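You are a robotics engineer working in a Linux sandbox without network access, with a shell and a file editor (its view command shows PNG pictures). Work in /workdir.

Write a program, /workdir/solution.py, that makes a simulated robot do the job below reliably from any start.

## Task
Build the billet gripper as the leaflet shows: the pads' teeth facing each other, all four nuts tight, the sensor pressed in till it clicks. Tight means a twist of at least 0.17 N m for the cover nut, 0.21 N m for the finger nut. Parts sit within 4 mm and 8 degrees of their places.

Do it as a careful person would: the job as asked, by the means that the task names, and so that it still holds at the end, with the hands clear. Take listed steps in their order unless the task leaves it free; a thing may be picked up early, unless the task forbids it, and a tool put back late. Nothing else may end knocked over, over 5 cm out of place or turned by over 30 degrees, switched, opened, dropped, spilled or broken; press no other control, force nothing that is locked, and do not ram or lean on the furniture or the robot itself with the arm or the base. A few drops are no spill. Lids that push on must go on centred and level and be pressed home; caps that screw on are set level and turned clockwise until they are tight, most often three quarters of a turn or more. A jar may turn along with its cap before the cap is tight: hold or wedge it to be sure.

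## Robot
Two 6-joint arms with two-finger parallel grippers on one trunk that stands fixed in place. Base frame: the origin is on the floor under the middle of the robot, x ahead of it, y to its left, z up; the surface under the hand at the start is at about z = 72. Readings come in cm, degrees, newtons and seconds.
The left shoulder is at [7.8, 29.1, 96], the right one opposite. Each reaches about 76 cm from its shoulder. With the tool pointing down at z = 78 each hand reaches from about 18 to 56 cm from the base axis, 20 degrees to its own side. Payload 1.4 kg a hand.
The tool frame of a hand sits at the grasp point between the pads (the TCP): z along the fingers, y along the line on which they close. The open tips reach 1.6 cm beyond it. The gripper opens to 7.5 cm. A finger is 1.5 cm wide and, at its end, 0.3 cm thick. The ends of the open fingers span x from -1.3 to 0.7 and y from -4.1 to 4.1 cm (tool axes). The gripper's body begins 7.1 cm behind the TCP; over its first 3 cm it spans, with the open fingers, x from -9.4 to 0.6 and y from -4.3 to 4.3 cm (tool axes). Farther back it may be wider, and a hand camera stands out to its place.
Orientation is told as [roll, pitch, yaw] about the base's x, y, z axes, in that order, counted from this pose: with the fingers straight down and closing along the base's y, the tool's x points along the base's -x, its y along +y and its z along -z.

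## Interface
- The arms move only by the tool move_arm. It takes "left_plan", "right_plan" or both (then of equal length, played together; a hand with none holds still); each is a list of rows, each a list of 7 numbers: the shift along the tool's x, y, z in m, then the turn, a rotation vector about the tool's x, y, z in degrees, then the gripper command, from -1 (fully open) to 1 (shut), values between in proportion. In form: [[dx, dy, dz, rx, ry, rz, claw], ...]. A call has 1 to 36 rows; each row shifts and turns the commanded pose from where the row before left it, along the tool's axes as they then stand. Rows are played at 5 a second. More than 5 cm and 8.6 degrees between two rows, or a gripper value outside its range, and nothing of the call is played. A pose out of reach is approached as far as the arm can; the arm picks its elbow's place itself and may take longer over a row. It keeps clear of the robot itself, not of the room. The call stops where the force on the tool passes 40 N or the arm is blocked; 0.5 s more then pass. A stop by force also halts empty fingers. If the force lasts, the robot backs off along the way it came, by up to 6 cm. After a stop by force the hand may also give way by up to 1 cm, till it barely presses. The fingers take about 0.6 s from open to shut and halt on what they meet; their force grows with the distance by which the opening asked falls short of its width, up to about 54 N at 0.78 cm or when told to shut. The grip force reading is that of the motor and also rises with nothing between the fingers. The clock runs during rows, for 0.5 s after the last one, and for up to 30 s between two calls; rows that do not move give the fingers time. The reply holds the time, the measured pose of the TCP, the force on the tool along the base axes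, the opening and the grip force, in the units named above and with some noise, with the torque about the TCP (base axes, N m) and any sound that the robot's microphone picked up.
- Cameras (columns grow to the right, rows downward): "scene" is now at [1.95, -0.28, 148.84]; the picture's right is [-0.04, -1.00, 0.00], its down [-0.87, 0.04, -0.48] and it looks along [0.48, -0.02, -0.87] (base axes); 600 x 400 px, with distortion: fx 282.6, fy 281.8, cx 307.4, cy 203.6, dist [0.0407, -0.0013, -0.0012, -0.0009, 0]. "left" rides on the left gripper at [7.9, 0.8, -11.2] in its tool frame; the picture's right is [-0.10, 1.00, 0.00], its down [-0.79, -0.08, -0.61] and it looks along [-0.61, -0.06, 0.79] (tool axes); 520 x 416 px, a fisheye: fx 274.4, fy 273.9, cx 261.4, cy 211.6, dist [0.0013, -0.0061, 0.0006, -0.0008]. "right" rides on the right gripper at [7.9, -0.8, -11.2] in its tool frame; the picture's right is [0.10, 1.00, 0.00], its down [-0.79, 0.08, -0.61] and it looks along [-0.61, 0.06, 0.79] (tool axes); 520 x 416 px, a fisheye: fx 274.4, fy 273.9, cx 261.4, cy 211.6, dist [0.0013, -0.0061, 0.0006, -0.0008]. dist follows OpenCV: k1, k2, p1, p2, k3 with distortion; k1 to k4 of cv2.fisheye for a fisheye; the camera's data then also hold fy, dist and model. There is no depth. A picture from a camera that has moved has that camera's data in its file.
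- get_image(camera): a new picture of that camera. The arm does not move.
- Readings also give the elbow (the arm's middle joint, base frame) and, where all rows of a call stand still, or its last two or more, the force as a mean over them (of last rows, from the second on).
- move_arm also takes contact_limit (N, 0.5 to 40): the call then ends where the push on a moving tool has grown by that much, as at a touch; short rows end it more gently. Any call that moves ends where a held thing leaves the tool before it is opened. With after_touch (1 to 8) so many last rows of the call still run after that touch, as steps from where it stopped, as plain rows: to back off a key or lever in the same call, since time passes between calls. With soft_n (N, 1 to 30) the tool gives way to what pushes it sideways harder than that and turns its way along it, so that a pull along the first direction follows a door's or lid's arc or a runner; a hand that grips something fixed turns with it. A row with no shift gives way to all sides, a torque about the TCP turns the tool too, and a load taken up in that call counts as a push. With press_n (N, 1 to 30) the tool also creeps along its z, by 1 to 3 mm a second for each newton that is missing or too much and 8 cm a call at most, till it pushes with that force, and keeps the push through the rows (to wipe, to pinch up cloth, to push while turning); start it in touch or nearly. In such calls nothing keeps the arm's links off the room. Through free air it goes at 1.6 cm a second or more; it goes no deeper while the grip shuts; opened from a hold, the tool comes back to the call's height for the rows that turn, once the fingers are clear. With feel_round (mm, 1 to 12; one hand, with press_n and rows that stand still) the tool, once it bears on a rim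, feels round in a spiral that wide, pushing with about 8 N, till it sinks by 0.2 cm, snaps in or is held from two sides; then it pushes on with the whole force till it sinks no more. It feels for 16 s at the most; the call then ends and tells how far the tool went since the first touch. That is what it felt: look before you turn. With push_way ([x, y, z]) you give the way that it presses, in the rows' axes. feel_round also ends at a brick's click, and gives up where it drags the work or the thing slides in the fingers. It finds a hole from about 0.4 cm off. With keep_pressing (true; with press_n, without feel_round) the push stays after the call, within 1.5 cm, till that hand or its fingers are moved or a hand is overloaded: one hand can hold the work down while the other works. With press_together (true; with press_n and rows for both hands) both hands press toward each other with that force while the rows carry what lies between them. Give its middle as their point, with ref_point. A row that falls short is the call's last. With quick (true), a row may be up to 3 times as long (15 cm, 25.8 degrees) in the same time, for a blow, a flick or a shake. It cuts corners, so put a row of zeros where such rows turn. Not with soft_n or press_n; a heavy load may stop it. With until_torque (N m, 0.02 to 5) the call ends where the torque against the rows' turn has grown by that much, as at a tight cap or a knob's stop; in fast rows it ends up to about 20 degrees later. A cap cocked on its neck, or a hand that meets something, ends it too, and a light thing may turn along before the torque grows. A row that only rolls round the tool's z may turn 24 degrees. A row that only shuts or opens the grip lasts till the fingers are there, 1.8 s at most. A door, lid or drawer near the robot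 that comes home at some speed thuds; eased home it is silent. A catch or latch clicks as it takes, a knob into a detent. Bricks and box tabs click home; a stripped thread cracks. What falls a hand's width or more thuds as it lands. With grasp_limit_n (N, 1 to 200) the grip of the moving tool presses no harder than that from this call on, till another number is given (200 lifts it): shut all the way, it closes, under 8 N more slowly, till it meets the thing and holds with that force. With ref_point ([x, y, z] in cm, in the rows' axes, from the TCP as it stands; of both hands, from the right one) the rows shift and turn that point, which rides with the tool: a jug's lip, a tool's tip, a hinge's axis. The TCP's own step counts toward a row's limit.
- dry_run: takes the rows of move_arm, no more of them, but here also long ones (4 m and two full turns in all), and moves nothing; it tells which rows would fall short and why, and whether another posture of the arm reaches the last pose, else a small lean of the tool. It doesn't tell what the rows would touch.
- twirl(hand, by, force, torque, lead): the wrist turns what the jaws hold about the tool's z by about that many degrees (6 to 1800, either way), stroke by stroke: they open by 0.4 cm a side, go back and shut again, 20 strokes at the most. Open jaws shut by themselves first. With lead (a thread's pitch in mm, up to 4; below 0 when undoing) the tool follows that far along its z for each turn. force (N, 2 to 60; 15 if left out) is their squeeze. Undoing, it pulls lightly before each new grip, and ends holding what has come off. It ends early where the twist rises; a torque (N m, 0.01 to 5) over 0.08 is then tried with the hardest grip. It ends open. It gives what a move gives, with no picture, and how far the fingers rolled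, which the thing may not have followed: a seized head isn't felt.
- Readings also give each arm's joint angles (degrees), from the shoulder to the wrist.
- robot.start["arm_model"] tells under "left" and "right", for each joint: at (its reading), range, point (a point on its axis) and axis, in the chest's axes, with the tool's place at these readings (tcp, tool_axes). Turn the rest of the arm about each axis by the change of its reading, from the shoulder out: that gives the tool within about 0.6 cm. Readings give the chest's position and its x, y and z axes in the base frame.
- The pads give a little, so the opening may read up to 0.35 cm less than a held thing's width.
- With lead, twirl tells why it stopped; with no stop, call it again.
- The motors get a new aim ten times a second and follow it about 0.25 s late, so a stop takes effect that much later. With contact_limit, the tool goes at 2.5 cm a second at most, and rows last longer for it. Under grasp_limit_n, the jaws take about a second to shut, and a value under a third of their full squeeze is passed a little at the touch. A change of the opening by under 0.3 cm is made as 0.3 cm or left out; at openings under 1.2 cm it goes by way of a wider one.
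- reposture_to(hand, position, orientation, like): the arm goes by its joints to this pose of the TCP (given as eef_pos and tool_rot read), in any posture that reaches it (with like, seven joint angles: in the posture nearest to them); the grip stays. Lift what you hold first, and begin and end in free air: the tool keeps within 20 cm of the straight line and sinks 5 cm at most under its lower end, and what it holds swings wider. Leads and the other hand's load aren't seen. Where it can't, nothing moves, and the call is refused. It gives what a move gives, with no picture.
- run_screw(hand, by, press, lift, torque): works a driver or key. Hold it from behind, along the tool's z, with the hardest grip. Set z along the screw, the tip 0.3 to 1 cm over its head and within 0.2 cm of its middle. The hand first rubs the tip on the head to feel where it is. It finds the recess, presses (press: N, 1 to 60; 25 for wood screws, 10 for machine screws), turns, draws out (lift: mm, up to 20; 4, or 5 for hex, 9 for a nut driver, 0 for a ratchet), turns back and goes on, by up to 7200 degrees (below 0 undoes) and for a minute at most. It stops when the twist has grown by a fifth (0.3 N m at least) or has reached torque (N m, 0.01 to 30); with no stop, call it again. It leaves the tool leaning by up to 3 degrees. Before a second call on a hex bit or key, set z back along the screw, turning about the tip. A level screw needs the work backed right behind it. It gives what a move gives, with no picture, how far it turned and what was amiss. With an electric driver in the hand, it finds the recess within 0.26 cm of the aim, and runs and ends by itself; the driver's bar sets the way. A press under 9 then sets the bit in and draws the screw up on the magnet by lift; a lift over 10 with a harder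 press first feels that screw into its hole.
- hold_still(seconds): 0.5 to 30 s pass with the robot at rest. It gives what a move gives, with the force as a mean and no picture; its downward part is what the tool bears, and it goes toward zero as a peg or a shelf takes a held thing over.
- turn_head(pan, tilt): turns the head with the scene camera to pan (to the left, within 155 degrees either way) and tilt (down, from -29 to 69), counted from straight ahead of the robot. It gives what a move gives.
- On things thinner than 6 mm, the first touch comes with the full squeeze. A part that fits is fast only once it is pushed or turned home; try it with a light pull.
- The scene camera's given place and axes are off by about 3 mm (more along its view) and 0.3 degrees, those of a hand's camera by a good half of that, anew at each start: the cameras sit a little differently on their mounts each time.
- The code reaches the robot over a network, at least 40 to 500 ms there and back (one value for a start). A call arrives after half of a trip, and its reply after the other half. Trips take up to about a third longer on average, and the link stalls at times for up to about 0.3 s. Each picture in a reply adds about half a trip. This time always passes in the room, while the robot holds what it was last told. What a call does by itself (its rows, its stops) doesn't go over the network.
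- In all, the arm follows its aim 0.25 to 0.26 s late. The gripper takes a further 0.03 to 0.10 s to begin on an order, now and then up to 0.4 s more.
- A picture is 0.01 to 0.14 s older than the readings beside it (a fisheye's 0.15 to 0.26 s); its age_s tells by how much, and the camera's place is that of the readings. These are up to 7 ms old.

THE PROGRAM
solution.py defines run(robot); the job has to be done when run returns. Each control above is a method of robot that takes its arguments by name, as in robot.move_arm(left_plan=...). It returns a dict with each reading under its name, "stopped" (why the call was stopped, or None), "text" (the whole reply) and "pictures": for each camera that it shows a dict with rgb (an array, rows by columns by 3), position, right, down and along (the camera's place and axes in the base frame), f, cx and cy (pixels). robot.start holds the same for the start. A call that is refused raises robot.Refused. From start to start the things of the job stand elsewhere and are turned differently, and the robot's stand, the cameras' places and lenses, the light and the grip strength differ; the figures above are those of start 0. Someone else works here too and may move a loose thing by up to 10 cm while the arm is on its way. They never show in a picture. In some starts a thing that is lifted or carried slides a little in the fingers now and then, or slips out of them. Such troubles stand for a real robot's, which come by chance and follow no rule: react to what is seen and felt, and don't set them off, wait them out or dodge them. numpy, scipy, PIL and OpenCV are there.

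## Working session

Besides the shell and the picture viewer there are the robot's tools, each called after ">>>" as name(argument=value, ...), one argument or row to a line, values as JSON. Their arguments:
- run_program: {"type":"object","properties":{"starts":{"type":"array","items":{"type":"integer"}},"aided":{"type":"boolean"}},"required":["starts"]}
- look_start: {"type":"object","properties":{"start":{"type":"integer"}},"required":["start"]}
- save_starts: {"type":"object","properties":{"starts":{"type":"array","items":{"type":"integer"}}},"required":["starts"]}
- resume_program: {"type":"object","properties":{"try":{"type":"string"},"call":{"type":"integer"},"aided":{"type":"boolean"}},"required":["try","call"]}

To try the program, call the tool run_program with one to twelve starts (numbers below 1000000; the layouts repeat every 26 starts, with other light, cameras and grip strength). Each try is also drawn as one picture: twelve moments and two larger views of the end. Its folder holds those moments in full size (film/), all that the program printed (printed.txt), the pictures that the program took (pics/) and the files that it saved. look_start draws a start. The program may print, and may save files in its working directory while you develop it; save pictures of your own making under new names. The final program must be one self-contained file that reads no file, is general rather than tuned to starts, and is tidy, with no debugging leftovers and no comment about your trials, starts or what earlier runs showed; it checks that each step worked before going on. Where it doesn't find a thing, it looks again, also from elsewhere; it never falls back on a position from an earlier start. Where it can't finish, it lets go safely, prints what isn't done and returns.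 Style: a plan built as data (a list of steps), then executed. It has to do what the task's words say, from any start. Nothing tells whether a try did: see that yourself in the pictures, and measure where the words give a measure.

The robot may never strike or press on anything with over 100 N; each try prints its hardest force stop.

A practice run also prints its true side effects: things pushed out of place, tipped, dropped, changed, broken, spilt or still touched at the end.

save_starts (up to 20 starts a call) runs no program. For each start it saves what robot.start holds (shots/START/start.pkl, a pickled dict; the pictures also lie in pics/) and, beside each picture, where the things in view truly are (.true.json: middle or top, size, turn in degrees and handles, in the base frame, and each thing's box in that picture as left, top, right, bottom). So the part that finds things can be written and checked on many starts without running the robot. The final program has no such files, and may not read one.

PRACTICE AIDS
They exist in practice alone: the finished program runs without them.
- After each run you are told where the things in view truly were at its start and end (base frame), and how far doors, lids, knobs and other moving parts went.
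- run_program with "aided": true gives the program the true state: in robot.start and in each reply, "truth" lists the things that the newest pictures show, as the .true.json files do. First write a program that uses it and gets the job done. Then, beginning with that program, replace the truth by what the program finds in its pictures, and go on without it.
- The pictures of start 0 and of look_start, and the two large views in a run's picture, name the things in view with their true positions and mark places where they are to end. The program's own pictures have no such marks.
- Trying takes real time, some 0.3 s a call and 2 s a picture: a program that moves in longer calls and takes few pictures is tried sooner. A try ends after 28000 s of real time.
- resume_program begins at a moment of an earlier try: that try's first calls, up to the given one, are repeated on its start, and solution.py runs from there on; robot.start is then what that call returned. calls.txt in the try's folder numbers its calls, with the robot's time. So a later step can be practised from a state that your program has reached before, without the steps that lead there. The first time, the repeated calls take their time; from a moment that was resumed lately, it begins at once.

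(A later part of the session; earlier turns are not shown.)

```bash
cd /workdir; cat src/7_fit.py
```

```text
# ---------------------------------------------------------------- handling the parts

SPIRAL = [0.07 * np.sqrt(k) * np.array([np.cos(2.4 * k), np.sin(2.4 * k)]) for k in range(20)]


def place_in_housing(step):
    """Where the leaflet shows a step's part."""
    supports = [other for other in STEPS if other.name == step.support]
    return place_in_housing(supports[0]) @ step.seat if supports else step.seat


class Aim:
    """A held part and the seat that it is meant for."""

    def __init__(self, arm, support, seat, planned):
        self.arm, self.thing, self.support, self.viewers, self.rim = arm, arm.load, support, [arm], -np.inf
        self.relative = min((seat @ turn('z', spin) for spin in self.thing.kind.spins),
                            key=lambda relative: gap(support.pose @ relative, planned)[1])

    def seat(self):
        return self.support.pose @ self.relative

    def tool(self, height, x=0.0, y=0.0):
        """The tool pose that holds the part so far over and beside its seat."""
        return shift(x, y, height) @ self.seat() @ inverse(self.thing.pose)

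    def nose(self):
        return apply(self.thing.pose, self.thing.kind.nose)

    def off(self):
        """How far the part's nose is from its seat, and the part's turn from there in degrees."""
        return -self.arm.miss(self.tool(0), self.nose()) / [1, 1, 1, RAD, RAD, RAD]

    def arc(self, level):
        """If the shoulder alone lowers the part to a level: its turn, the part's x, y and heading there,
        and how these follow the wrist's three joints."""
        J = jacobian(self.arm.side, self.arm.true_joints(), apply(self.arm.tool(), self.nose()))
        J[3:] /= RAD
        off, slope = self.off(), J[:, 1] / J[2, 1]
        return ((level - off[2]) / J[2, 1], (off + slope * (level - off[2]))[[0, 1, 5]],
                (J - np.outer(slope, J[2]))[[0, 1, 5], 3:])

    def steer(self, level, spot):
        """Turns the wrist until the shoulder's arc would take the part to this spot of the level."""
        arm = self.arm
        within = np.array([0.05, 0.05, 99 if self.thing.kind.spins == ROUND else 5 / self.thing.kind.size.max()])
        for k in range(5):
            _, landing, J = self.arc(level)
            miss, J = (np.r_[spot, 0] - landing) / within, J / within[:, None]
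            if np.linalg.norm(miss) < 1 + 0.2 * k:
                return
            used = [0, 1, 2] if abs(miss[2]) > 0.7 else [0, 1]
            change = np.zeros(6)
            change[3:][used] = np.linalg.lstsq(J[:, used], miss, rcond=None)[0]
            change[3:] *= np.linalg.norm(J * change[3:], axis=0) > 0.6
            arm.nudge(change)

    def swing(self, level, pace=0.4):
        """Takes the part to a level with the shoulder, the wrist resting in the middle of its friction."""
        arm, change = self.arm, np.zeros(6)
        change[1] = self.arc(level)[0]
        taut = np.where([0, 1, 0, 1, 1, 1], arm.q + arm.trail(arm.q, np.sign(change)), arm.command)
        rows = 1 + int(abs(change[1]) / pace)
        arm.play(*(taut + change * k / rows for k in range(rows + 1)))

    def poise(self, level):
        """Holds the part square, a little over a level, with the joints relaxed."""
        self.rim = -np.inf
        self.arm.settle(self.tool(level + 0.6), self.nose(), (0.25, 0.3, 0.8), tries=2)
        self.arm.play(self.arm.q + self.arm.trail(self.arm.q, 0))

    def tap(self, level, spot):
        """Lifts the part clear of all that it has touched, lowers it on a spot and tells where it stops."""
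        clear = max(level, self.rim)
        for _ in range(3):
            if self.off()[2] < clear + 0.25:
                self.swing(clear + 0.6, 1)
        self.steer(level, spot)
        before = self.arc(level)[1]
        self.swing(level - 0.8)
        trace('tap', spot, before, self.arc(level)[1], self.off())
        self.rim = max(self.rim, self.off()[2])
        return self.off()[:3]


class Fitter(Bench):
    """Fetches the parts and fits them."""

    def __init__(self, robot):
        super().__init__(robot)
        self.built = {}

    def seat(self, step):
        return self.built[step.support].pose @ step.seat

    # -------- choosing

    def free_spots(self, thing, rests, berth=0.0, count=10):
        """For each rest: poses on the bare table, clear of everything else, in which a thing could be set down."""
        kind = thing.kind
        taken = np.zeros(EXTENT, np.uint8)
        for other in self.knowledge.things:
            if other is not thing and other.holder is None:
                fill(taken, cells(apply(other.pose, other.kind.shape.corners())), 1)
        fill(taken, cells(apply(self.housing.pose, square(-9.5 - berth, 5.5 + berth, -12 - berth, 12 + berth, 0))), 1)
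        width = cv2.distanceTransform((self.top & (taken == 0)).astype(np.uint8), cv2.DIST_L2, 5) * CELL
        points, clear = places()[::4, ::4].reshape(-1, 3), width[::4, ::4].ravel()
        size = np.ptp(apply(rests[-1], kind.shape.corners()), axis=0)[:2]
        reach = np.array([np.linalg.norm((points - shoulder(arm.side))[:, :2], axis=1) for arm in self.arms])
        merit = np.minimum(clear - np.hypot(*size) / 2, 4) - 0.15 * np.abs(reach.min(0) - 38) \
            - 0.3 * np.maximum(reach.max(0) - 54, 0) * (reach.max(0) < 66)
        merit[(clear < size.min() / 2 + 2) | (points[:, 0] < 22)] = -np.inf
        spots = []
        while len(spots) < count / len(rests) ** 0.5 and np.isfinite(merit.max()):
            spots.append(points[merit.argmax()])
            merit[np.linalg.norm(points - spots[-1], axis=1) < 8] = -np.inf

        def fits(T):
            return width[tuple(np.clip(cells(apply(T, kind.shape.points[::4])), 0, EXTENT - 1).astype(int).T)].min() > 1.3

        sites = [[shift(*spot[:2], self.table()) @ turn('z', heading) @ rest
                  for spot in spots for heading in range(0, kind.period(rest), 10 if size.max() > 15 else 20) or [0]] for rest in rests]
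        return list(filter(None, (list(filter(fits, poses)) for poses in sites)))

    def plan(self, thing, step, favourite=None):
        obstacles = self.obstacles(thing)
        carry = plan_carry(thing.kind, thing.pose, self.seat(step), step.rise, [], self.arms, obstacles, favourite)
        if carry is None or carry.cost > 7:
            carry = plan_carry(thing.kind, thing.pose, self.seat(step), step.rise,
                               self.free_spots(thing, thing.kind.way_up(thing.pose)), self.arms, obstacles, favourite)
        return carry

    def spares(self, kind):
        """The likeliest loose things of a kind, no more of them than are still needed."""
        needed = kind.count - sum(thing.kind is kind for thing in self.built.values())
        return sorted(self.loose(kind), key=lambda thing: -thing.score)[:needed]

    def choose(self, step):
        if not self.spares(step.kind):
            self.search(step.kind)
        carries = [(thing, self.plan(thing, step)) for thing in self.spares(step.kind)]
        carries = [(thing, carry) for thing, carry in carries if carry]
        if not carries:
            self.inspect_any(self.spares(step.kind)[0].centre())
            raise Trouble('no %s is within reach' % step.kind.name)
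        return min(carries, key=lambda pair: pair[1].cost)

    def search(self, kind):
        """Looks for a missing thing with the head, then with the hands: first where the head's view is blocked."""
        hidden = self.allowed & ~self.survey()
        points = places()[::32, ::32][self.allowed[::32, ::32]]
        dark = cv2.GaussianBlur(hidden.astype(np.float32), (0, 0), 20)[::32, ::32][self.allowed[::32, ::32]]
        merit = np.minimum(dark, 0.15) - np.linalg.norm(points - self.housing.centre(), axis=1) / 200
        if kind in self.last_seen:
            merit += 0.5 * ramp(np.linalg.norm((points - self.last_seen[kind])[:, :2], axis=1), 25, 0)
        while not self.spares(kind):
            if not np.isfinite(merit.max()):
                raise Trouble('no %s is to be seen' % kind.name)
            point = points[merit.argmax()]
            merit[np.linalg.norm(points - point, axis=1) < (13 if self.inspect_any(point) else 1)] = -np.inf

    def inspect_any(self, point):
        """Looks at a place with the nearer hand that can; tells whether one could."""
        for arm in sorted(self.arms, key=lambda arm: np.linalg.norm(shoulder(arm.side) - point)):
            try:
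                return self.inspect(arm, point, arm.tool())
            except Trouble:
                continue
        return None

    # -------- picking up and setting down

    def inspect(self, arm, point, then):
        """Looks closely, and from well above, at what lies round a point."""
        tools, costs = (np.concatenate(parts) for parts in zip(*(self.viewpoints(arm, point, d) for d in (21, 26, 32, 39))))
        if not len(tools):
            raise Trouble('the %s hand cannot get a view' % arm.name)
        rays = (tools @ arm.mount)[:, :3, 3] - point
        distance = np.linalg.norm(rays, axis=1)
        detour = np.abs(joints(arm.side, tools) - joints(arm.side, then)).max(1)
        arm.claw = -1.0
        self.travel(arm, tools[np.argmin(0.5 * costs + detour / 30 + distance / 8 + 8 * ramp(rays[:, 2] / distance, 0.8, 0.2))])
        picture, _ = self.look(arm)
        self.take_stock(picture, point, 17)
        return picture

    def reach(self, arm, goal, within):
        """Goes down to a pose from just above it; after a miss once more, allowing for the miss."""
        allowance = np.array([0, 0, 0.15])
        for _ in range(2):
            arm.glide(pose(allowance) @ goal)
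            first = arm.miss(goal, (0, 0, TIP))[:3]
            if np.linalg.norm(first) > 1:
                break
            arm.settle(goal, within=within, tries=3)
            if np.abs(arm.miss(goal, (0, 0, TIP))[:3]).max() < within[1] + 0.22:
                return
            trace('reach again', first, arm.miss(goal, (0, 0, TIP))[:3])
            allowance += 0.7 * first
            arm.glide(shift(z=1.8) @ goal, wait=1)
        arm.resync()
        arm.bar(goal)
        raise Trouble('the %s hand does not get down to its place' % arm.name)

    def pick(self, thing, carry):
        """Takes hold of a thing and lifts it; tells whether it was still where it had been seen."""
        arm, grasp = carry.arm, carry.grasp
        relative = inverse(thing.pose) @ carry.source.tool
        arm.open_to(max(carry.source.opening, 4.5) if self.obstacles().clearance(
            (shift(z=2.5) @ carry.source.tool)[None], 4.5) > 0.5 else carry.source.opening)
        self.travel(arm, shift(z=2.5) @ carry.source.tool)
        if not self.look(arm, thing)[1][0]:
            return False
        if gap(thing.pose @ relative, carry.source.tool)[0] > 1:
            return False
        arm.open_to(carry.source.opening)
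        arm.settle(shift(z=2.2) @ thing.pose @ relative, within=(0.12, 0.4, 2.0))
        if not self.look(arm, thing)[1][0]:
            return False
        meant = thing.pose @ relative
        self.reach(arm, meant, (0.08, 0.1, 1.5))
        trace('pick miss', arm.miss(meant, (0, 0, TIP)) * [1, 1, 1, 57, 57, 57])
        arm.set_jaws(0)
        trace('closed', arm.opening, grasp.grip.width)
        if not -0.45 < arm.opening - grasp.grip.width < 0.25:
            arm.set_jaws(carry.source.opening)
            self.withdraw(arm)
            return False
        swung = 1 + abs(grasp.grip.skew) / 4
        self.knowledge.hold(thing, arm, meant, grasp.held, spread(0.07 * swung, 0.02, 0.07 * swung, 0.5, 0.7 * swung, 0.5))
        arm.load, arm.width = thing, arm.opening
        self.withdraw(arm, 2.5)
        self.check_load(arm)
        return True

    def withdraw(self, arm, height=3.0):
        tool = arm.tool()
        why = arm.glide(self.raised(arm, tool, tool[2, 3] + height), wait=2)
        if why:
            raise Trouble('the %s hand was stopped: %s' % (arm.name, why))

    def check_load(self, arm, *others, viewer=None):
        """Measures the held thing, allowing for more slip if it is not where it was; tells whether it was seen."""
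        thing = arm.load
        if arm.opening < arm.width - 0.3:
            raise Trouble('the %s has slipped out of the hand' % thing.kind.name)
        picture, _ = self.look(viewer or arm, *others)
        for slip in (0, 0.1, 0.4):
            self.knowledge.loosen(thing, spread(slip, 0, slip, 0, 25 * slip, 0))
            seen = self.measure(picture, thing)
            if seen is not False:
                return bool(seen)
        return False

    def let_go(self, arm, opening):
        arm.load = None
        arm.resync()
        arm.set_jaws(opening)

    def set_down(self, arm, target):
        thing = arm.load
        self.travel(arm, shift(z=3) @ target.thing @ inverse(thing.pose))
        self.check_load(arm)
        goal = target.thing @ inverse(thing.pose)
        arm.glide(shift(z=0.5) @ goal)
        arm.glide(shift(z=-0.15) @ goal, pace=0.1)
        where = thing.world()
        self.let_go(arm, target.opening)
        self.put(thing, where, 0.2)
        self.withdraw(arm)

    def take(self, thing, carry, plan):
        """Looks closely at a thing, plans again with what that shows, and picks it up; gives the carry if it worked."""
        self.last_seen[thing.kind] = thing.centre()
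        picture = self.inspect(carry.arm, thing.centre(), carry.source.tool)
        carry = thing in self.loose() and self.measure(picture, thing) and plan(carry.arm)
        trace('carry', thing.kind.name, *((carry.arm.name, carry.cost, 'final' if carry.final else 'relay', carry.grasp.grip, tilt_of(carry.source.tool), tilt_of(carry.target.tool)) if carry else ['none']))
        return carry if carry and self.pick(thing, carry) else None

    def fetch(self, step):
        """Gets a part into a hand that can take it to its seat."""
        for _ in range(12):
            thing, carry = self.choose(step)
            carry = self.take(thing, carry, lambda arm: self.plan(thing, step, arm))
            if carry and carry.final:
                return carry
            if carry:
                self.set_down(carry.arm, carry.target)
        raise Trouble('the %s could not be picked up' % step.kind.name)

    def clear_for(self, steps):
        """Moves aside the parts that the growing assembly would put out of reach."""
        for k, step in enumerate(steps):
            coming = [Thing(early.kind, self.housing.pose @ place_in_housing(early), None) for early in steps[:k]]
            for thing in self.spares(step.kind):
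                if np.linalg.norm(thing.centre() - self.housing.centre()) > 22 + thing.kind.size.max() / 2:
                    continue
                later = Obstacles([self.housing] + coming, self.wall, TABLE)
                if min(site_costs(thing.kind, [thing.pose], arm, grasps(thing.kind), later, 2.5)[0].min() for arm in self.arms) < 3:
                    continue

                def plan(favourite=None):
                    return plan_carry(thing.kind, thing.pose, self.housing.pose @ place_in_housing(step), step.rise,
                                      self.free_spots(thing, thing.kind.rests[:1], 4), self.arms, self.obstacles(thing), favourite, aside=True)

                carry = k and plan()
                carry = carry and self.take(thing, carry, plan)
                if carry:
                    self.set_down(carry.arm, carry.target)

    def put_back(self, arm):
        """Sets whatever a hand holds down on a free spot."""
        thing, held, options = arm.load, inverse(arm.load.pose), []
        grasp = Grasp(held, held, arm.width, Grip(None, 0, arm.width))
        for spots in self.free_spots(thing, thing.kind.rests, count=25):
            raised = [shift(z=0.4) @ spot for spot in spots]
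            costs, spins, openings = site_costs(thing.kind, raised, arm, [grasp], self.obstacles(), 3.0)
            options += [(cost + 2 * thing.kind.attitude(spot) + np.linalg.norm(spot[:3, 3] - thing.centre()) / 30,
                         Stop(spot @ spin, None, opening))
                        for cost, spot, spin, opening in zip(costs[:, 0], spots, spins[:, 0], openings[:, 0]) if np.isfinite(cost)]
        if not options:
            raise Trouble('there is no place for the %s' % thing.kind.name)
        self.set_down(arm, min(options, key=lambda option: option[0])[1])

    def recover(self):
        """After a mishap: takes the hands clear, empties them and looks at everything anew."""
        for arm in self.arms:
            arm.resync()
            if arm.load and arm.opening < arm.width - 0.3:
                self.last_seen[arm.load.kind] = arm.tool()[:3, 3]
                self.knowledge.things.remove(arm.load)
                arm.load = None
            if not arm.load and arm.claw > 0.9:
                arm.set_jaws(arm.opening + 1.0)
            if self.obstacles().clearance(arm.tool()[None], arm.opening, 1.2)[0] < 4:
                self.withdraw(arm, 4)
            if arm.load:
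                self.put_back(arm)
        self.survey()

    # -------- fitting

    def call_witness(self, arm, point):
        """Brings the other hand's camera to see the held part from another side; lists that arm if it can."""
        other, thing = self.other(arm), arm.load
        tools, costs = (np.concatenate(parts) for parts in zip(*(self.viewpoints(other, point, d) for d in (20, 24, 29))))
        rays = point - (tools @ other.mount)[:, :3, 3]
        distance = np.linalg.norm(rays, axis=1)
        own = (point - (arm.tool() @ arm.mount)[:3, 3])[:2]
        across = np.abs(rays[:, 0] * own[1] - rays[:, 1] * own[0]) / np.linalg.norm(own) / distance
        merit = 6 * np.minimum(across, 0.75) - distance / 6 - 0.4 * costs
        hand, points = gripper_shape(arm.opening), apply(thing.pose, thing.kind.shape.points[::3])
        options = []
        for k in np.argsort(-merit)[:150]:
            if len(options) < 25 and self.apart(other, joints(other.side, tools[k])) > APART + 1:
                eye = apply(inverse(arm.tool()), (tools[k] @ other.mount)[:3, 3])
                options.append((merit[k] - 4 * hand.hides(points, eye, 0.1).mean(), k))
        for _, k in sorted(options, reverse=True)[:6]:
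            if self.route(other, tools[k])[1] > APART:
                self.travel(other, tools[k], beside=True)
                return [other]
        return []

    def watch(self, aim_at):
        """Measures the held part and its support with both hands' cameras; tells whether one of them saw the part."""
        supports = [] if aim_at.support is self.housing else [aim_at.support]
        seen = [self.check_load(aim_at.arm, *supports, viewer=viewer) for viewer in aim_at.viewers]
        trace('watch', seen, aim_at.off())
        return any(seen)

    def line_up(self, step, arm, planned):
        """Holds the part over its seat and measures both, from two sides where the other hand can help."""
        thing, support = arm.load, self.built[step.support]
        aim_at = Aim(arm, support, step.seat, planned)
        if support is not self.housing:
            self.knowledge.loosen(support, spread(0.08, 0.08, 0, 0, 0, 0.5))
        self.travel(arm, aim_at.tool(step.rise + 1.4))
        trace('hover', aim_at.off())
        self.watch(aim_at)
        aim_at.viewers += self.call_witness(arm, apply(thing.world(), thing.kind.nose))
        self.watch(aim_at)
        arm.glide(aim_at.tool(step.rise + 0.7), wait=2)
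        if not self.watch(aim_at):
            raise Trouble('the %s is not seen in the hand' % thing.kind.name)
        return aim_at

    def tap_in(self, aim_at, level, taps):
        """Taps the part on the rim in a widening pattern until it sinks past this level."""
        aim_at.poise(level)
        return any(aim_at.tap(level, spot)[2] < level - 0.3 for spot in SPIRAL[:taps])

    def insert(self, step, aim_at, short):
        """Works the part down to this height over its seat; tells whether it got there."""
        arm, level = aim_at.arm, step.rise
        for taps in (14, 8, 8):
            if not self.tap_in(aim_at, level, taps):
                break
            while aim_at.off()[2] > short + 0.15:
                before = aim_at.off()[2]
                arm.glide(aim_at.tool(max(before - 1.5, short - 0.4)), pace=0.12)
                trace('down', aim_at.off())
                if aim_at.off()[2] > before - 1:
                    break
            for force in ((0, 0, -4), (-1.5, 0, -5), (1.5, 0, -5)):
                if aim_at.off()[2] > short + 0.25:
                    arm.push(self.housing.pose[:3, :3] @ force, aim_at.nose())
                    trace('pushed', aim_at.off())
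            if abs(aim_at.off()[2] - short) > 0.25:
                self.knowledge.loosen(arm.load, spread(0.2, 0, 0.2, 0, 2, 0))
                self.watch(aim_at)
            level = aim_at.off()[2]
            if level < short + 0.25:
                if np.linalg.norm(aim_at.off()[:2]) > 0.2:
                    arm.play(arm.q + arm.trail(arm.q, 0))
                    arm.settle(aim_at.tool(level), aim_at.nose(), (0.12, 0.3, 2), tries=3)
                    trace('centred', aim_at.off())
                return True
        return False

    def settle_in(self, thing, height=0.0, lean=0.2, play=1.0):
        """Notes that a fitted part is so far over its seat, and how far it may lean and have turned."""
        self.knowledge.lay(thing, shift(z=height) @ self.seat(thing.step),
                           spread(0.06, 0.06, 0.06 + lean / 30, lean, lean, play), self.built[thing.step.support])

    def leave(self, step, carry, height=0.0):
        arm, thing = carry.arm, carry.arm.load
        self.let_go(arm, carry.target.opening)
        thing.fitted, thing.step, self.built[step.name] = True, step, thing
        self.settle_in(thing, height, thing.kind.lean)
        self.withdraw(arm, step.rise + 0.3)
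        if not self.confirm(arm, thing):
            self.last_seen[thing.kind] = thing.centre()
            self.knowledge.things.remove(self.built.pop(step.name))
            raise Trouble('the %s is not in its place' % step.name)

    def confirm(self, arm, thing):
        """Whether a fitted part is seen where it should be, from here or from two other sides."""
        point, eyes = apply(thing.pose, thing.kind.nose), []
        while not self.look(arm, thing)[1][0]:
            if len(eyes) == 2:
                return False
            eyes.append((arm.tool() @ arm.mount)[:3, 3])
            tools, costs = (np.concatenate(parts) for parts in zip(*(self.viewpoints(arm, point, d) for d in (19, 23, 28))))
            places = (tools @ arm.mount)[:, :3, 3]
            novelty = np.minimum(np.linalg.norm(places[:, None] - eyes, axis=2).min(1), 12)
            arm.claw = -1.0
            self.travel(arm, tools[np.argmax(novelty - costs - np.linalg.norm(places - point, axis=1) / 2 + places[:, 2] / 4)])
        return True
```

```bash
cd /workdir; cat src/8_nuts.py src/9_steps.py; cat dev.py
```

```text
# ---------------------------------------------------------------- nuts

TURNS = 6.2
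PITCH = {COVER_NUT: 0.1, FINGER_NUT: 0.125}


class Stroke:
    """A hand's hold on a nut, and the headings through which it can turn it clockwise."""

    def __init__(self, arm, held, headings, costs, seat):
        self.arm, self.held, self.headings, self.costs, self.seat = arm, held, headings, costs, seat

    def tool(self, heading, height):
        return pose(self.seat()[:3, 3] + height * UP) @ turn('z', heading) @ self.held

    def sweep(self, start, end, height, lag=(0, 0, 0)):
        way = np.linspace(start, end, 2 + int(abs(end - start) / 7.6))[1:]
        why = self.arm.follow(*(self.arm.reading_for(pose(lag) @ self.tool(heading, height)) for heading in way))
        if why:
            raise Trouble('the %s hand was stopped: %s' % (self.arm.name, why))


def plan_stroke(holds, span, seat, rise, obstacles):
    """Of these arms and tool poses in the nut's frame, the one that turns the nut far with little strain."""
    headings, best = np.arange(180, -181, -5), (-np.inf, None)
    for arm, held in holds:
        tools = np.array([pose(seat()[:3, 3]) @ turn('z', heading) @ held for heading in headings])
        costs = posture_cost(arm, tools, rise, 3.0)
        free = costs < 6
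        free[free] = obstacles.clearance(tools[free], span + 0.9) > 0.02
        for limit in (1.5, 2, 2.5, 3, 4, 6):
            for first, last in np.flatnonzero(np.diff(np.r_[0, free & (costs < limit), 0])).reshape(-1, 2):
                merit = min(5 * (last - first - 1), 170) - 20 * limit
                if merit > best[0] and last - first > 5:
                    best = merit, Stroke(arm, held, headings[first:last], costs[first:last], seat)
    if best[1] is None:
        raise Trouble('there is no room to turn the nut')
    return best[1]


class Builder(Fitter):
    """Does the steps of the plan."""

    def get_ready(self):
        self.survey()
        self.built['housing'] = self.housing
        for arm in self.arms:
            self.calibrate(arm)
            self.park(arm)
        trace('done', self, 0)

    def finish(self):
        """Leaves the hands empty and clear of the work."""
        try:
            if any(arm.load or arm.claw > 0.9 for arm in self.arms):
                self.recover()
            self.park(*self.arms)
        except (Trouble, self.robot.Refused) as trouble:
            print('The hands could not be put away: %s.' % trouble)

    def place(self, step, short=0.0):
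        """Lowers a part onto its seat, or till it is this far short of it."""
        if step.name in self.built:
            return
        carry = self.fetch(step)
        for _ in range(3):
            if self.insert(step, self.line_up(step, carry.arm, carry.target.thing), short + carry.grasp.grip.short):
                return self.leave(step, carry, short)
        raise Trouble('the %s does not go in' % step.name)

    def come_down(self, arm, thing, goal, opening):
        """Brings the open jaws down round a fitted part; `goal` gives the tool's pose from what is known by then."""
        arm.open_to(opening)
        self.travel(arm, shift(z=2.3) @ goal())
        self.look(arm, thing)
        arm.settle(shift(z=2) @ goal(), within=(0.15, 0.4, 2))
        self.reach(arm, goal(), (0.15, 0.25, 2))

    def grip_fitted(self, thing, holds, width):
        """Grips a fitted part in the easiest and most upright of these ways; gives the arm."""
        obstacles, options, tools = self.obstacles(thing), [], thing.pose @ holds
        for arm in self.arms:
            costs = posture_cost(arm, tools, 2.5, 3.0) + np.abs(tilt_of(tools) - 10) / 8
            costs[obstacles.clearance(tools, width + 1.2) < 0.05] = np.inf
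            options.append((costs.min(), arm.side, arm, holds[costs.argmin()]))
        cost, _, arm, held = min(options)
        trace('grip fitted', cost, arm.name, tilt_of(held))
        if not np.isfinite(cost):
            raise Trouble('the %s is out of reach' % thing.step.name)
        self.come_down(arm, thing, lambda: thing.pose @ held, width + 1.2)
        self.squeeze(arm, thing, width)
        return arm

    @staticmethod
    def squeeze(arm, thing, width, force=200):
        arm.set_jaws(0, grasp_limit_n=force)
        if not -0.45 < arm.opening - width < 0.25:
            raise Trouble('the jaws miss the %s' % thing.step.name)

    def fit_pad(self, step):
        """Puts a pad on its finger, and by the pad turns the finger back as far as its nut has dragged it round."""
        self.place(step)
        pad, finger = self.built[step.name], self.built[step.support]
        holds = np.array([aim((0, 0, 1.1), heading, tilt) @ shift(z=-TIP) for heading in (90, -90) for tilt in range(-10, 56, 5)])
        for _ in range(3):
            off = (inverse(self.housing.pose) @ pad.pose - place_in_housing(step))[1, 3]
            trace('pad off', off)
            if abs(off) < 0.22:
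                return
            arm = self.grip_fitted(pad, holds, 3.0)
            start, way = arm.tool(), -np.sign(off) * self.housing.pose[:3, 1]
            for push in np.arange(0.4, 4, 0.25):
                arm.follow(arm.reading_for(pose(push * way) @ start), wait=1)
                trace('straighten', push, (arm.tool() - start)[:3, 3], arm.reply[arm.name + '_force'])
                if (apply(arm.tool(), (0, 0, TIP)) - apply(start, (0, 0, TIP))) @ way > abs(off) - 0.05:
                    break
            self.let_go(arm, 4.2)
            for thing, play in ((self.built[finger.step.support], 1.0), (finger, 2.0), (pad, 0.7)):
                self.settle_in(thing, 0, 0.4, play)
            self.withdraw(arm)
            if not self.confirm(arm, pad):
                raise Trouble('the %s is not seen in its place' % step.name)
        raise Trouble('the %s stays off to one side' % step.name)

    def screw(self, step):
        """Puts a nut on its stud and tightens it."""
        if step.name not in self.built:
            self.start_thread(step)
        self.tighten(step)

    @staticmethod
    def find_stud(aim_at, level):
        """Feels the stud's top with the nut held off centre, then taps about until the nut sinks lower than that."""
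        aim_at.poise(level)
        felt, spots = [aim_at.tap(level, np.array([0.0, 0.4]))], list(SPIRAL)
        level = felt[0][2]
        while spots:
            felt.append(aim_at.tap(level, spots.pop(0)))
            if felt[-1][2] < aim_at.rim - 0.24:
                return True
            spots[:0] = [stop[:2] for stop in felt if stop[2] < aim_at.rim - 0.24]
            felt = [stop for stop in felt if stop[2] >= aim_at.rim - 0.24]
        return False

    def start_thread(self, step):
        carry = self.fetch(step)
        arm, nut, thread = carry.arm, carry.arm.load, TURNS * PITCH[step.kind]
        stroke = plan_stroke([(arm, inverse(nut.pose))], arm.width, lambda: shift(z=thread) @ self.seat(step), step.rise,
                             self.obstacles())
        easiest = stroke.headings[np.argmin(stroke.costs - stroke.headings / 100)]
        trace('stroke', tilt_of(stroke.held), stroke.headings[[0, -1]], easiest)
        for _ in range(3):
            aim_at = self.line_up(step, arm, stroke.tool(easiest, 0) @ nut.pose)
            if self.find_stud(aim_at, step.rise):
                self.park(self.other(arm))
                stroke.held = inverse(nut.pose)
                stroke.sweep(easiest, stroke.headings[0], -0.4)
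                stroke.sweep(*stroke.headings[[0, -1]], -0.6)
                low = aim_at.off()[2]
                trace('turned', aim_at.off())
                aim_at.swing(low + 1.5)
                trace('pulled', aim_at.off())
                if aim_at.off()[2] < low + 0.7:
                    return self.leave(step, carry, thread - 0.05)
            self.knowledge.loosen(nut, spread(0.3, 0, 0.3, 0, 2, 0))
        raise Trouble('the %s does not take the thread' % step.name)

    def tighten(self, step):
        nut, width, pitch = self.built[step.name], step.kind.grips[0].width, PITCH[step.kind]
        height = (inverse(self.seat(step)) @ nut.pose)[2, 3]
        self.settle_in(self.built[step.clamps], 0, 2)
        holds = [(arm, shift(z=0.1) @ grasp.held) for arm in self.arms for grasp in grasps(step.kind) if -11 < tilt_of(grasp.held) < 56]
        stroke = plan_stroke(holds, width, lambda: self.seat(step), 2.5, self.obstacles(nut))
        arm, first, last = stroke.arm, stroke.headings[0], stroke.headings[-1]
        trace('stroke', arm.name, tilt_of(stroke.held), first, last, height)
        self.come_down(arm, nut, lambda: stroke.tool(first, height), width + 1.1)
        careful, lag = 0, np.zeros(3)
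        for _ in range(int(10 * 360 / (first - last))):
            heading, force, tight = first, None, False
            while heading > last and not tight:
                if force != (200 if careful else 35):
                    force = 200 if careful else 35
                    self.squeeze(arm, nut, width, force)
                angle = min(heading - last, 4 if careful else max(15, 360 * (height / pitch - 0.7)))
                stroke.sweep(heading, heading - angle, height)
                heading, height = heading - angle, max(height - pitch * angle / 360, 0)
                trace('stroke', heading, height * 10, arm.opening, arm.twist(), arm.reply[arm.name + '_torque'], arm.miss(stroke.tool(heading, height), (0, 0, TIP))[:3])
                tight = careful and arm.twist() > step.torque + 0.2
                careful = 6 if arm.twist() > 0.2 else max(careful - 1, 0)
                self.settle_in(nut, 0 if tight else height)
            self.let_go(arm, width + 1.1)
            if tight:
                self.settle_in(self.built[step.clamps], 0, 0.4, 2)
                self.withdraw(arm)
                if self.confirm(arm, nut):
                    return
                raise Trouble('the %s is stiff before it is down' % step.name)
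            stroke.sweep(last, first, height, lag)
            lag += 0.7 * np.clip(arm.miss(stroke.tool(first, height), (0, 0, TIP))[:3], -0.4, 0.4)
            trace('start', arm.miss(stroke.tool(first, height), (0, 0, TIP))[:3])
            arm.settle(stroke.tool(first, height), within=(0.35, 0.4, 3), tries=3)
        raise Trouble('the %s does not get tight' % step.name)

    def press(self, step):
        """Stands the sensor in its bracket, then takes it from above and presses it in till it clicks."""
        self.place(step, 0.2)
        sensor, width = self.built[step.name], step.kind.grips[0].width
        holds = [aim((0, 0, 4.1), heading, tilt) @ shift(z=-TIP) for heading in range(-180, 180, 10) for tilt in range(-10, 51, 5)]
        arm, clicked = self.grip_fitted(sensor, np.array(holds), width), False
        for force in range(4, 35, 3):
            arm.push(-force * UP)
            trace('push', force, arm.reply[arm.name + '_force'], arm.opening)
            if clicked:
                break
            clicked = 'snap' in arm.reply['text'] or 'click' in arm.reply['text']
        arm.play(arm.q, pace=0.4)
        self.let_go(arm, width + 1.2)
        self.settle_in(sensor, 0 if clicked else 0.2)
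        self.withdraw(arm, 2.5)
        if not (clicked and self.confirm(arm, sensor)):
            raise Trouble('the sensor has not clicked in')

# ---------------------------------------------------------------- the plan

def at(x, y, z, heading=0):
    return shift(x, y, z) @ turn('z', heading)


# The seat is counted in the support's frame; `rise` is how far over it the part first meets the work.
Step = namedtuple('Step', 'name action kind support seat rise clamps torque', defaults=(None, 0))
STEPS = [
    Step('piston', Builder.place, PISTON, 'housing', at(0, 0, 2.7), 3.76),
    Step('left slider', Builder.place, SLIDER, 'housing', at(0, 3.98, 4.5, 90), 1.96),
    Step('right slider', Builder.place, SLIDER, 'housing', at(0, -3.98, 4.5, 90), 1.96),
    Step('cover', Builder.place, COVER, 'housing', at(0, 0, 6.49, 90), 3.1),
    Step('left cover nut', Builder.screw, COVER_NUT, 'housing', at(0, 8.62, 7.5), 1.05, 'cover', 0.17),
    Step('right cover nut', Builder.screw, COVER_NUT, 'housing', at(0, -8.62, 7.5), 1.05, 'cover', 0.17),
    Step('left finger', Builder.place, FINGER, 'left slider', at(0, 3.96, 3.05, 180), 2.55),
    Step('right finger', Builder.place, FINGER, 'right slider', at(0, 3.96, 3.05, 180), 2.55),
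    Step('left finger nut', Builder.screw, FINGER_NUT, 'left slider', at(0, 0, 4.55), 1.1, 'left finger', 0.21),
    Step('right finger nut', Builder.screw, FINGER_NUT, 'right slider', at(0, 0, 4.55), 1.1, 'right finger', 0.21),
    Step('left pad', Builder.fit_pad, PAD, 'left finger', at(0.41, -3.695, 0.55, 0), 1.15),
    Step('right pad', Builder.fit_pad, PAD, 'right finger', at(-0.41, -3.695, 0.55, 180), 1.15),
    Step('sensor', Builder.press, SENSOR, 'housing', at(-4.09, -8.22, 4.15), 1.69),
]


def persist(builder, action, tries=4):
    """Does something, and after each mishap tidies up and does it again."""
    for k in range(tries):
        try:
            if k:
                builder.recover()
            return action()
        except (Trouble, builder.robot.Refused) as trouble:
            print('Trouble: %s.' % trouble)
            trace('trouble', builder)
    raise Trouble('gave up after %d tries' % tries)


def run(robot):
    builder, todo = Builder(robot), list(STEPS)
    try:
        persist(builder, builder.get_ready)
        persist(builder, lambda: builder.clear_for(STEPS))
        while todo:
            persist(builder, lambda: todo[0].action(builder, todo[0]))
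            print('Done: %s.' % todo.pop(0).name)
            trace('done', builder, len(STEPS) - len(todo))
    except Trouble as trouble:
        print('Not done: %s (%s).' % (', '.join(step.name for step in todo), trouble))
    builder.finish()
"""development helpers: tracing, drawing, state saving"""
import sys,pickle,time,os,traceback
import main
from main import *
np.set_printoptions(precision=2,suppress=True,linewidth=220)
class Spy:
    def __init__(s,robot): s._r=robot; s.calls=0; s.start=robot.start; s.Refused=robot.Refused; s.truth=None; s.npic=0; s.time=0
    def __getattr__(s,n):
        if n.startswith('_'): raise AttributeError(n)
        f=getattr(s._r,n)
        def g(**k):
            r=f(**k); s.calls+=1; s.npic+=n=='get_image'; s.time=r.get('time',s.time)
            if r.get("truth"): s.truth=r["truth"]
            extra=[l for l in r['text'].split('\n') if not l.startswith(('left','right','chest','head','time','stops so'))]
            if extra and n!='get_image': print('   #%d %s: %s'%(s.calls,n,extra))
            return r
        return g
TRUE={'piston':'piston','slider':'slider','cover':'plate','cover nut':'cover nut','finger':'gripper finger','finger nut':'finger nut','pad':'pad','sensor':'sensor'}
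ROUTE=[]; QUIET=set(); SPY=[None]; SAVE=[True]
def overlay(picture,items,size=420,gain=1.4):
    a=np.clip(255*(picture.rgb[:,:,::-1]/255.*gain)**0.8,0,255).astype(np.uint8)
    U=np.vstack([picture.outline(sh,T,o)[1] for sh,T,o in items]+[np.zeros((0,2))]); h,w=a.shape[:2]
    c=(max(0,int(U[:,0].min())-14),max(0,int(U[:,1].min())-14),min(w,int(U[:,0].max())+14),min(h,int(U[:,1].max())+14)) if len(U) else (0,0,w,h)
    k=size/max(c[2]-c[0],c[3]-c[1]); a=cv2.resize(a[c[1]:c[3],c[0]:c[2]],None,fx=k,fy=k,interpolation=cv2.INTER_CUBIC)
    for u in (U-c[:2]+.5)*k-.5: cv2.circle(a,(int(u[0]*16),int(u[1]*16)),13,(0,0,255),-1,cv2.LINE_AA,4)
    return a[::-1,::-1].copy() if picture.fisheye else a
def trace(what,*a):
    c=SPY[0].calls if SPY[0] else 0
    if what=='measure':
        picture,thing,fit,blur,surprise=a
        if SPY[0] and picture.arm:
            with open('meas.pkl','ab') as f: pickle.dump(dict(c=c,arm=picture.arm.name,q=picture.arm.q,cmd=picture.arm.command,mount=picture.arm.mount,kind=thing.kind.name,held=thing.holder and thing.holder.name,T=fit.pose,told=fit.told,quality=fit.quality,npic=SPY[0].npic),f)
        if thing.kind.name not in QUIET or surprise>3.5 or fit.quality<.55: print('  #%d %s sees %s%s q%.2f n%d blur %.1f surprise %.1f'%(c,picture.arm.name[0] if picture.arm else 'head',thing.kind.name,'(held)' if thing.holder else '',fit.quality,fit.amount,blur,surprise))
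        if SAVE[0]:
            os.makedirs('m',exist_ok=True); im=overlay(picture,[(thing.kind.shape,fit.pose,thing)]); cv2.putText(im,'%d q%.2f'%(c,fit.quality),(3,14),0,.5,(0,255,255),1); cv2.imwrite('m/%04d_%s.jpg'%(c,thing.kind.name.replace(' ','')),im)
    elif what=='route': ROUTE.append(a[0]); del ROUTE[:-18]
    elif what=='trouble': save(a[0],'t%d'%c); traceback.print_exc(limit=-4,file=sys.stdout) if 'free way' in str(sys.exc_info()[1]) else 0
    elif what=='done':
        save(a[0],str(a[1]))
        if a[1]==0: stock(a[0])
        else: tru(a[0],TRUE[STEPS[a[1]-1].kind.name])
    else: print('#%d'%c,what,*[np.round(x,2) if isinstance(x,(float,np.floating)) else x for x in a])
main.trace=trace
def spy(robot): SPY[0]=Spy(robot); return SPY[0]
KINDS={k.name:k for k in PARTS+(HOUSING,BLOCK)}
class P(pickle.Pickler):
    def persistent_id(s,o):
        if isinstance(o,Kind): return o.name
        if isinstance(o,Spy): return 'robot'
        if isinstance(o,Step): return '#'+o.name
class U(pickle.Unpickler):
    def persistent_load(s,i): return SPY[0] if i=='robot' else next(s for s in STEPS if s.name==i[1:]) if i[0]=='#' else KINDS[i]
def save(b,tag):
    with open('state_%s.pkl'%tag,'wb') as f: P(f).dump((b,SPY[0].calls))
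    print('== saved',tag,'at call',SPY[0].calls,'time',SPY[0].time,'real %.0f'%(time.time()-T0))
def load(run,tag):
    b,c=U(open('/workdir/runs/%s/state_%s.pkl'%(run,tag),'rb')).load()
    if SPY[0]: SPY[0].calls=c
    b.knowledge.arms=b.arms; b.__class__=Builder
    for a in b.arms: a.barred=getattr(a,'barred',[]); a.backlash=getattr(a,'backlash',np.zeros(6)); a.rest=aim((22,54*a.side,99),55*a.side,0)
    if not hasattr(b,'paper'): b.paper=np.zeros(EXTENT,bool)
    b.last_seen=getattr(b,'last_seen',{})
    for s in STEPS:
        if s.name in b.built: b.built[s.name].step=s
    return b
def fresh(robot):
    b=Builder(robot); b.survey(); b.built['housing']=b.housing; stock(b)
    for a in b.arms: b.calibrate(a); b.park(a)
    print(b.housing.pose[:3,3],heading(b.housing.pose),[b.knowledge.errors[a.slot][[0,1,2,3,4,5,24,25,26]] for a in b.arms])
    return b
def tru(b,name):
    for t in SPY[0].truth or []:
        if name in t['name']: print('   TRUE',t['name'],t['centre'],t['yaw'],t['tilt'])
def heading(T,k=0): return np.arctan2(T[1,k],T[0,k])/RAD
def stock(b):
    print('stock:','; '.join('%s %.2f %s %.0f'%(t.kind.name,t.score,t.centre().round(1),heading(t.world(),2*(t.kind is SENSOR))) for t in b.knowledge.things))
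T0=time.time()

def meas(run):
    out=[]
    with open('/workdir/runs/%s/meas.pkl'%run,'rb') as f:
        while True:
            try: out.append(pickle.load(f))
            except EOFError: return out

_play=Arm.play; LOUD=[False]
def play(self,*c,**k):
    c0,q0=self.command.copy(),self.q.copy(); r=_play(self,*c,**k)
    with open('play.pkl','ab') as f: pickle.dump(dict(c=SPY[0].calls,arm=self.name,c0=c0,q0=q0,c1=self.command.copy(),q1=self.q.copy(),n=len(c),k=k,load=self.load and self.load.kind.name,force=self.reply[self.name+'_force'],torque=self.reply[self.name+'_torque'],opening=self.opening),f)
    if LOUD[0]: print('   #%d dc'%SPY[0].calls,self.command-c0,'dq',self.q-q0,'lag',self.command-self.q)
    return r
Arm.play=play
def plays(run):
    out=[]
    with open('/workdir/runs/%s/play.pkl'%run,'rb') as f:
        while True:
            try: out.append(pickle.load(f))
            except EOFError: return out
_follow=Arm.follow
def follow(self,*r,**k):
    a=r[-2] if len(r)>1 else self.q; res=_follow(self,*r,**k)
    if r:
      with open('follow.pkl','ab') as f: pickle.dump(dict(c=SPY[0].calls,arm=self.name,a=a,b=r[-1],q=self.q,cmd=self.command,k=k,load=self.load and self.load.kind.name,com=None if self.load is None else apply(self.load.pose,self.load.kind.middle),by=sys._getframe(1).f_code.co_name+'/'+sys._getframe(2).f_code.co_name),f)
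    return res
Arm.follow=follow
def logs(run,name):
    out=[]
    try:
      with open('/workdir/runs/%s/%s.pkl'%(run,name),'rb') as f:
        while True: out.append(pickle.load(f))
    except (EOFError,FileNotFoundError): return out
def snap(b,a,name,point=None,r=70,k=4):
    p=b.picture(a); im=np.clip(255*(p.rgb[:,:,::-1]/255.*1.4)**0.75,0,255).astype(np.uint8)
    if point is not None:
        u=p.project(apply(inverse(b.camera(p)),point)); im=cv2.resize(cv2.getRectSubPix(im,(2*r,2*r),(float(u[0]),float(u[1]))),None,fx=k,fy=k,interpolation=cv2.INTER_CUBIC)
    cv2.imwrite('s_%s.png'%name,im[::-1,::-1] if a else im)

def go(robot,run=None,k=0,upto=13):
    robot=spy(robot); QUIET.update(KINDS)
    if run is None: return main.run(robot)
    b=load(run,str(k))
    if k==0: persist(b,lambda:b.clear_for(STEPS))
    for i in range(k,upto):
        persist(b,lambda:STEPS[i].action(b,STEPS[i])); trace('done',b,i+1)
    if upto==13: b.finish()
    return b

NM={'wedge piston':PISTON,'cover plate':COVER,'jaw slider':SLIDER,'gripper finger':FINGER,'toothed pad':PAD,'cover nut':COVER_NUT,'finger nut':FINGER_NUT,'jaw sensor':SENSOR}
def verdict():
    r=SPY[0]; r.get_image(camera='scene'); T=r.truth or []
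    c=[t for t in T if t['name']=='cover plate']
    if not c: return 'no cover seen'
    h=min((shift(*c[0]['centre'][:2],72)@turn('z',a) for a in (0,-45,45)),key=lambda h:abs((heading(h)+90-c[0]['yaw']+90)%180-90)); out=[]
    for s in STEPS:
        p=apply(h@place_in_housing(s),s.kind.middle); o=[np.array(t['centre'])-p for t in T if NM.get(t['name']) is s.kind]
        d=min(o,key=np.linalg.norm) if o else None
        if d is None or np.linalg.norm(d)>.22: out.append('%s %s'%(s.name,'unseen' if d is None else d.round(1)))
    return '; '.join(out)
def full(robot,*a,**k):
    import resource
    keep=sys.stdout; sys.stdout=open('log.txt','w',buffering=1)
    try: go(robot,*a,**k); v=verdict()
    except Exception: traceback.print_exc(file=sys.stdout); v='CRASH '+traceback.format_exc()[-300:]
    sys.stdout.close(); sys.stdout=keep
    L=[l.strip()[:110] for l in open('log.txt') if l.startswith(('Trouble','Not done','The hands'))]
    print('\n'.join(L[:8])); print('OFF:',v,'| cpu %.0f real %.0f MB %.0f'%(time.process_time(),time.time()-T0,resource.getrusage(0).ru_maxrss/1e3))
```

```bash
cd /workdir/runs; grep -n -E "pad off|straighten|grip fitted|Trouble|Done" 045_start9/log.txt | tail -90 | cut -c1-150
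```

```text
481:#1217 grip fitted 1.23 left 15.0
482:#1228 straighten 0.4 [ 0.01 -0.03  0.01] [-2.9, 3.2, 0.6]
483:#1229 straighten 0.65 [ 0.02 -0.06  0.  ] [-4.6, 6.4, 0.0]
484:#1230 straighten 0.9 [ 0.02 -0.1   0.08] [-4.6, 5.5, 0.5]
485:#1231 straighten 1.15 [ 0.02 -0.14  0.07] [-5.4, 7.2, 1.4]
486:#1232 straighten 1.4 [ 0.   -0.2   0.09] [-5.6, 7.6, 1.6]
487:#1233 straighten 1.65 [ 0.   -0.23  0.1 ] [-4.3, 7.5, 1.0]
488:#1234 straighten 1.9 [ 0.   -0.26  0.05] [-5.6, 9.2, 2.9]
489:#1235 straighten 2.15 [ 0.03 -0.3   0.14] [-5.0, 7.9, 3.0]
490:#1236 straighten 2.4 [ 0.03 -0.35  0.19] [0.1, 4.8, 2.9]
491:#1237 straighten 2.65 [ 0.04 -0.37  0.2 ] [-5.4, 8.8, 2.8]
492:#1238 straighten 2.9 [ 0.03 -0.41  0.22] [-5.3, 8.4, 2.4]
493:#1242 pad off 0.31
494:#1242 grip fitted 1.25 left 15.0
495:#1252 straighten 0.4 [ 0.   -0.11 -0.08] [-4.2, 3.6, 1.3]
496:#1253 straighten 0.65 [ 0.02 -0.2  -0.04] [-4.9, 6.4, 0.1]
497:#1254 straighten 0.9 [ 0.04 -0.29  0.02] [3.1, -1.3, 1.1]
498:Trouble: the right pad stays off to one side.
500:#1264 pad off 0.28
501:#1264 grip fitted 1.25 left 15.0
502:#1272 straighten 0.4 [0.03 0.03 0.03] [-4.4, 3.6, -0.1]
503:#1273 straighten 0.65 [ 0.04 -0.01  0.07] [-4.8, 4.8, -0.2]
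504:#1274 straighten 0.9 [ 0.05 -0.05  0.08] [-3.6, 5.6, -0.2]
505:#1275 straighten 1.15 [ 0.06 -0.11  0.07] [-8.3, 8.5, 0.2]
506:#1276 straighten 1.4 [ 0.08 -0.14  0.1 ] [-3.3, 5.4, 2.2]
507:#1277 straighten 1.65 [ 0.11 -0.13  0.13] [-5.9, 6.9, 1.9]
508:#1278 straighten 1.9 [ 0.11 -0.17  0.16] [3.7, -0.1, 3.0]
509:#1279 straighten 2.15 [ 0.07 -0.22  0.17] [-6.3, 8.6, 1.6]
510:#1280 straighten 2.4 [ 0.1  -0.26  0.23] [2.5, 2.2, 2.7]
511:#1281 straighten 2.65 [ 0.1  -0.28  0.24] [-4.8, 8.7, 2.9]
512:#1282 straighten 2.9 [ 0.12 -0.3   0.27] [-5.6, 9.1, 2.2]
513:#1283 straighten 3.15 [ 0.1  -0.33  0.27] [-2.6, 7.1, 4.0]
514:#1287 pad off 0.3
515:#1287 grip fitted 1.26 left 15.0
516:#1293 straighten 0.4 [-0.01 -0.02 -0.03] [-8.9, 8.2, 0.2]
517:#1294 straighten 0.65 [-0.02 -0.07  0.01] [-5.0, 6.2, 1.0]
518:#1295 straighten 0.9 [ 0.03 -0.13  0.05] [-5.1, 5.8, 0.2]
519:#1296 straighten 1.15 [ 0.03 -0.17  0.06] [-4.7, 7.0, 0.8]
520:#1297 straighten 1.4 [ 0.04 -0.16  0.08] [-4.1, 6.5, 1.3]
521:#1298 straighten 1.65 [ 0.05 -0.2   0.11] [-2.1, 4.8, 1.8]
522:#1299 straighten 1.9 [ 0.04 -0.28  0.17] [3.8, 1.2, 3.9]
523:#1300 straighten 2.15 [ 0.04 -0.28  0.15] [-2.5, 5.4, 2.6]
524:#1301 straighten 2.4 [ 0.05 -0.3   0.17] [-4.6, 7.3, 1.9]
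525:#1302 straighten 2.65 [ 0.06 -0.29  0.23] [5.6, 1.4, 3.7]
526:#1303 straighten 2.9 [ 0.08 -0.39  0.29] [3.3, 2.3, 4.2]
527:#1307 pad off 0.3
528:#1307 grip fitted 1.25 left 15.0
529:#1316 straighten 0.4 [ 0.05 -0.04  0.  ] [-5.6, 5.5, 1.3]
530:#1317 straighten 0.65 [ 0.05 -0.06  0.02] [-5.0, 6.4, 1.0]
531:#1318 straighten 0.9 [ 0.04 -0.12  0.05] [-4.6, 5.4, 1.1]
532:#1319 straighten 1.15 [ 0.04 -0.14  0.08] [-5.6, 6.2, 0.9]
533:#1320 straighten 1.4 [ 0.1  -0.18  0.07] [2.3, 0.1, 4.4]
534:#1321 straighten 1.65 [ 0.09 -0.21  0.07] [-3.6, 6.5, 3.4]
535:#1322 straighten 1.9 [ 0.06 -0.25  0.15] [0.8, 2.9, 3.6]
536:#1323 straighten 2.15 [ 0.05 -0.28  0.14] [-3.2, 7.0, 3.1]
537:#1324 straighten 2.4 [ 0.07 -0.3   0.16] [-3.0, 6.1, 3.7]
538:#1325 straighten 2.65 [ 0.08 -0.32  0.21] [0.4, 4.6, 4.1]
539:Trouble: the right pad stays off to one side.
541:#1335 pad off 0.3
542:#1335 grip fitted 1.26 left 15.0
543:#1344 straighten 0.4 [ 0.04 -0.01 -0.  ] [-4.4, 5.1, 0.3]
544:#1345 straighten 0.65 [ 0.05 -0.02  0.01] [-4.6, 5.3, 0.9]
545:#1346 straighten 0.9 [ 0.05 -0.12  0.03] [-5.1, 5.4, 1.1]
546:#1347 straighten 1.15 [ 0.02 -0.19  0.04] [-5.6, 6.2, 1.8]
547:#1348 straighten 1.4 [ 0.02 -0.22  0.05] [-5.2, 5.8, 1.5]
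548:#1349 straighten 1.65 [ 0.03 -0.26  0.05] [-4.9, 6.2, 1.3]
549:#1350 straighten 1.9 [ 0.02 -0.28  0.04] [-9.2, 10.3, 1.7]
550:#1351 straighten 2.15 [ 0.01 -0.32  0.09] [-5.9, 9.3, 2.3]
551:#1355 pad off 0.27
552:#1355 grip fitted 1.26 left 15.0
553:#1363 straighten 0.4 [ 0.05 -0.05  0.06] [-2.3, 4.2, 0.7]
554:#1364 straighten 0.65 [ 0.02 -0.08  0.06] [-4.4, 5.9, 1.5]
555:#1365 straighten 0.9 [ 0.01 -0.12  0.07] [-3.5, 5.4, 2.9]
556:#1366 straighten 1.15 [ 0.01 -0.15  0.07] [-4.6, 7.8, 1.1]
557:#1367 straighten 1.4 [ 0.   -0.2   0.09] [-2.3, 5.4, 3.0]
558:#1368 straighten 1.65 [ 0.   -0.22  0.1 ] [-5.8, 8.0, 1.6]
559:#1369 straighten 1.9 [ 0.   -0.23  0.13] [-5.6, 8.0, 1.6]
560:#1370 straighten 2.15 [ 0.01 -0.23  0.17] [-6.2, 9.3, 1.5]
561:#1371 straighten 2.4 [ 0.03 -0.3   0.25] [-0.3, 5.1, 4.4]
562:#1375 pad off 0.27
563:#1375 grip fitted 1.26 left 15.0
564:#1383 straighten 0.4 [ 0.06 -0.04  0.01] [-4.1, 5.3, 0.1]
565:#1384 straighten 0.65 [ 0.06 -0.06 -0.  ] [-7.7, 6.9, 0.6]
566:#1385 straighten 0.9 [ 0.04 -0.1   0.07] [-4.5, 6.7, 0.0]
567:#1386 straighten 1.15 [ 0.04 -0.13  0.09] [0.0, 3.3, 1.9]
568:#1387 straighten 1.4 [ 0.05 -0.2   0.16] [4.7, -0.1, 3.0]
569:#1388 straighten 1.65 [ 0.02 -0.2   0.12] [-5.2, 7.8, 0.5]
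570:#1389 straighten 1.9 [ 0.03 -0.24  0.15] [-3.3, 7.1, 2.7]
571:#1390 straighten 2.15 [ 0.04 -0.27  0.18] [-1.6, 5.0, 2.2]
572:Trouble: the right pad stays off to one side.
```

```bash
cd /workdir/runs; for s in 1 5 7 8; do echo start $s; grep -E "pad off|Trouble|Done: .*pad" 045_start$s/log.txt | cut -c1-100 | tr '\n' ';'; echo; done
```

```text
start 1
#949 pad off -0.03;Done: left pad.;#981 pad off 0.51;#996 pad off 0.31;#1014 pad off 0.23;Trouble: the right pad stays off to one side.;#1035 pad off 0.24;#1054 pad off 0.19;Done: right pad.;
start 5
Trouble: the left finger nut does not take the thread.;#1377 pad off 0.78;#1401 pad off 0.47;#1422 pad off 0.37;Trouble: the left pad stays off to one side.;#1448 pad off 0.33;#1464 pad off 0.3;#1479 pad off 0.28;Trouble: the left pad stays off to one side.;#1499 pad off 0.25;#1510 pad off 0.26;#1524 pad off 0.26;Trouble: the left pad stays off to one side.;#1544 pad off 0.22;#1556 pad off 0.23;#1570 pad off 0.23;Trouble: the left pad stays off to one side.;
start 7
#850 pad off -0.15;Done: left pad.;Trouble: the pad could not be picked up.;Trouble: the pad could not be picked up.;Trouble: the pad could not be picked up.;#1367 pad off 0.31;#1380 pad off 0.08;Done: right pad.;
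start 8
Trouble: the left hand was stopped: stopped in row 6 (left hand): the held thing left the tool; the ;Trouble: the left hand was stopped on its way: stopped in row 5 (left hand): the held thing left the;#1262 pad off 0.18;Done: left pad.;#1297 pad off 0.05;Done: right pad.;
```

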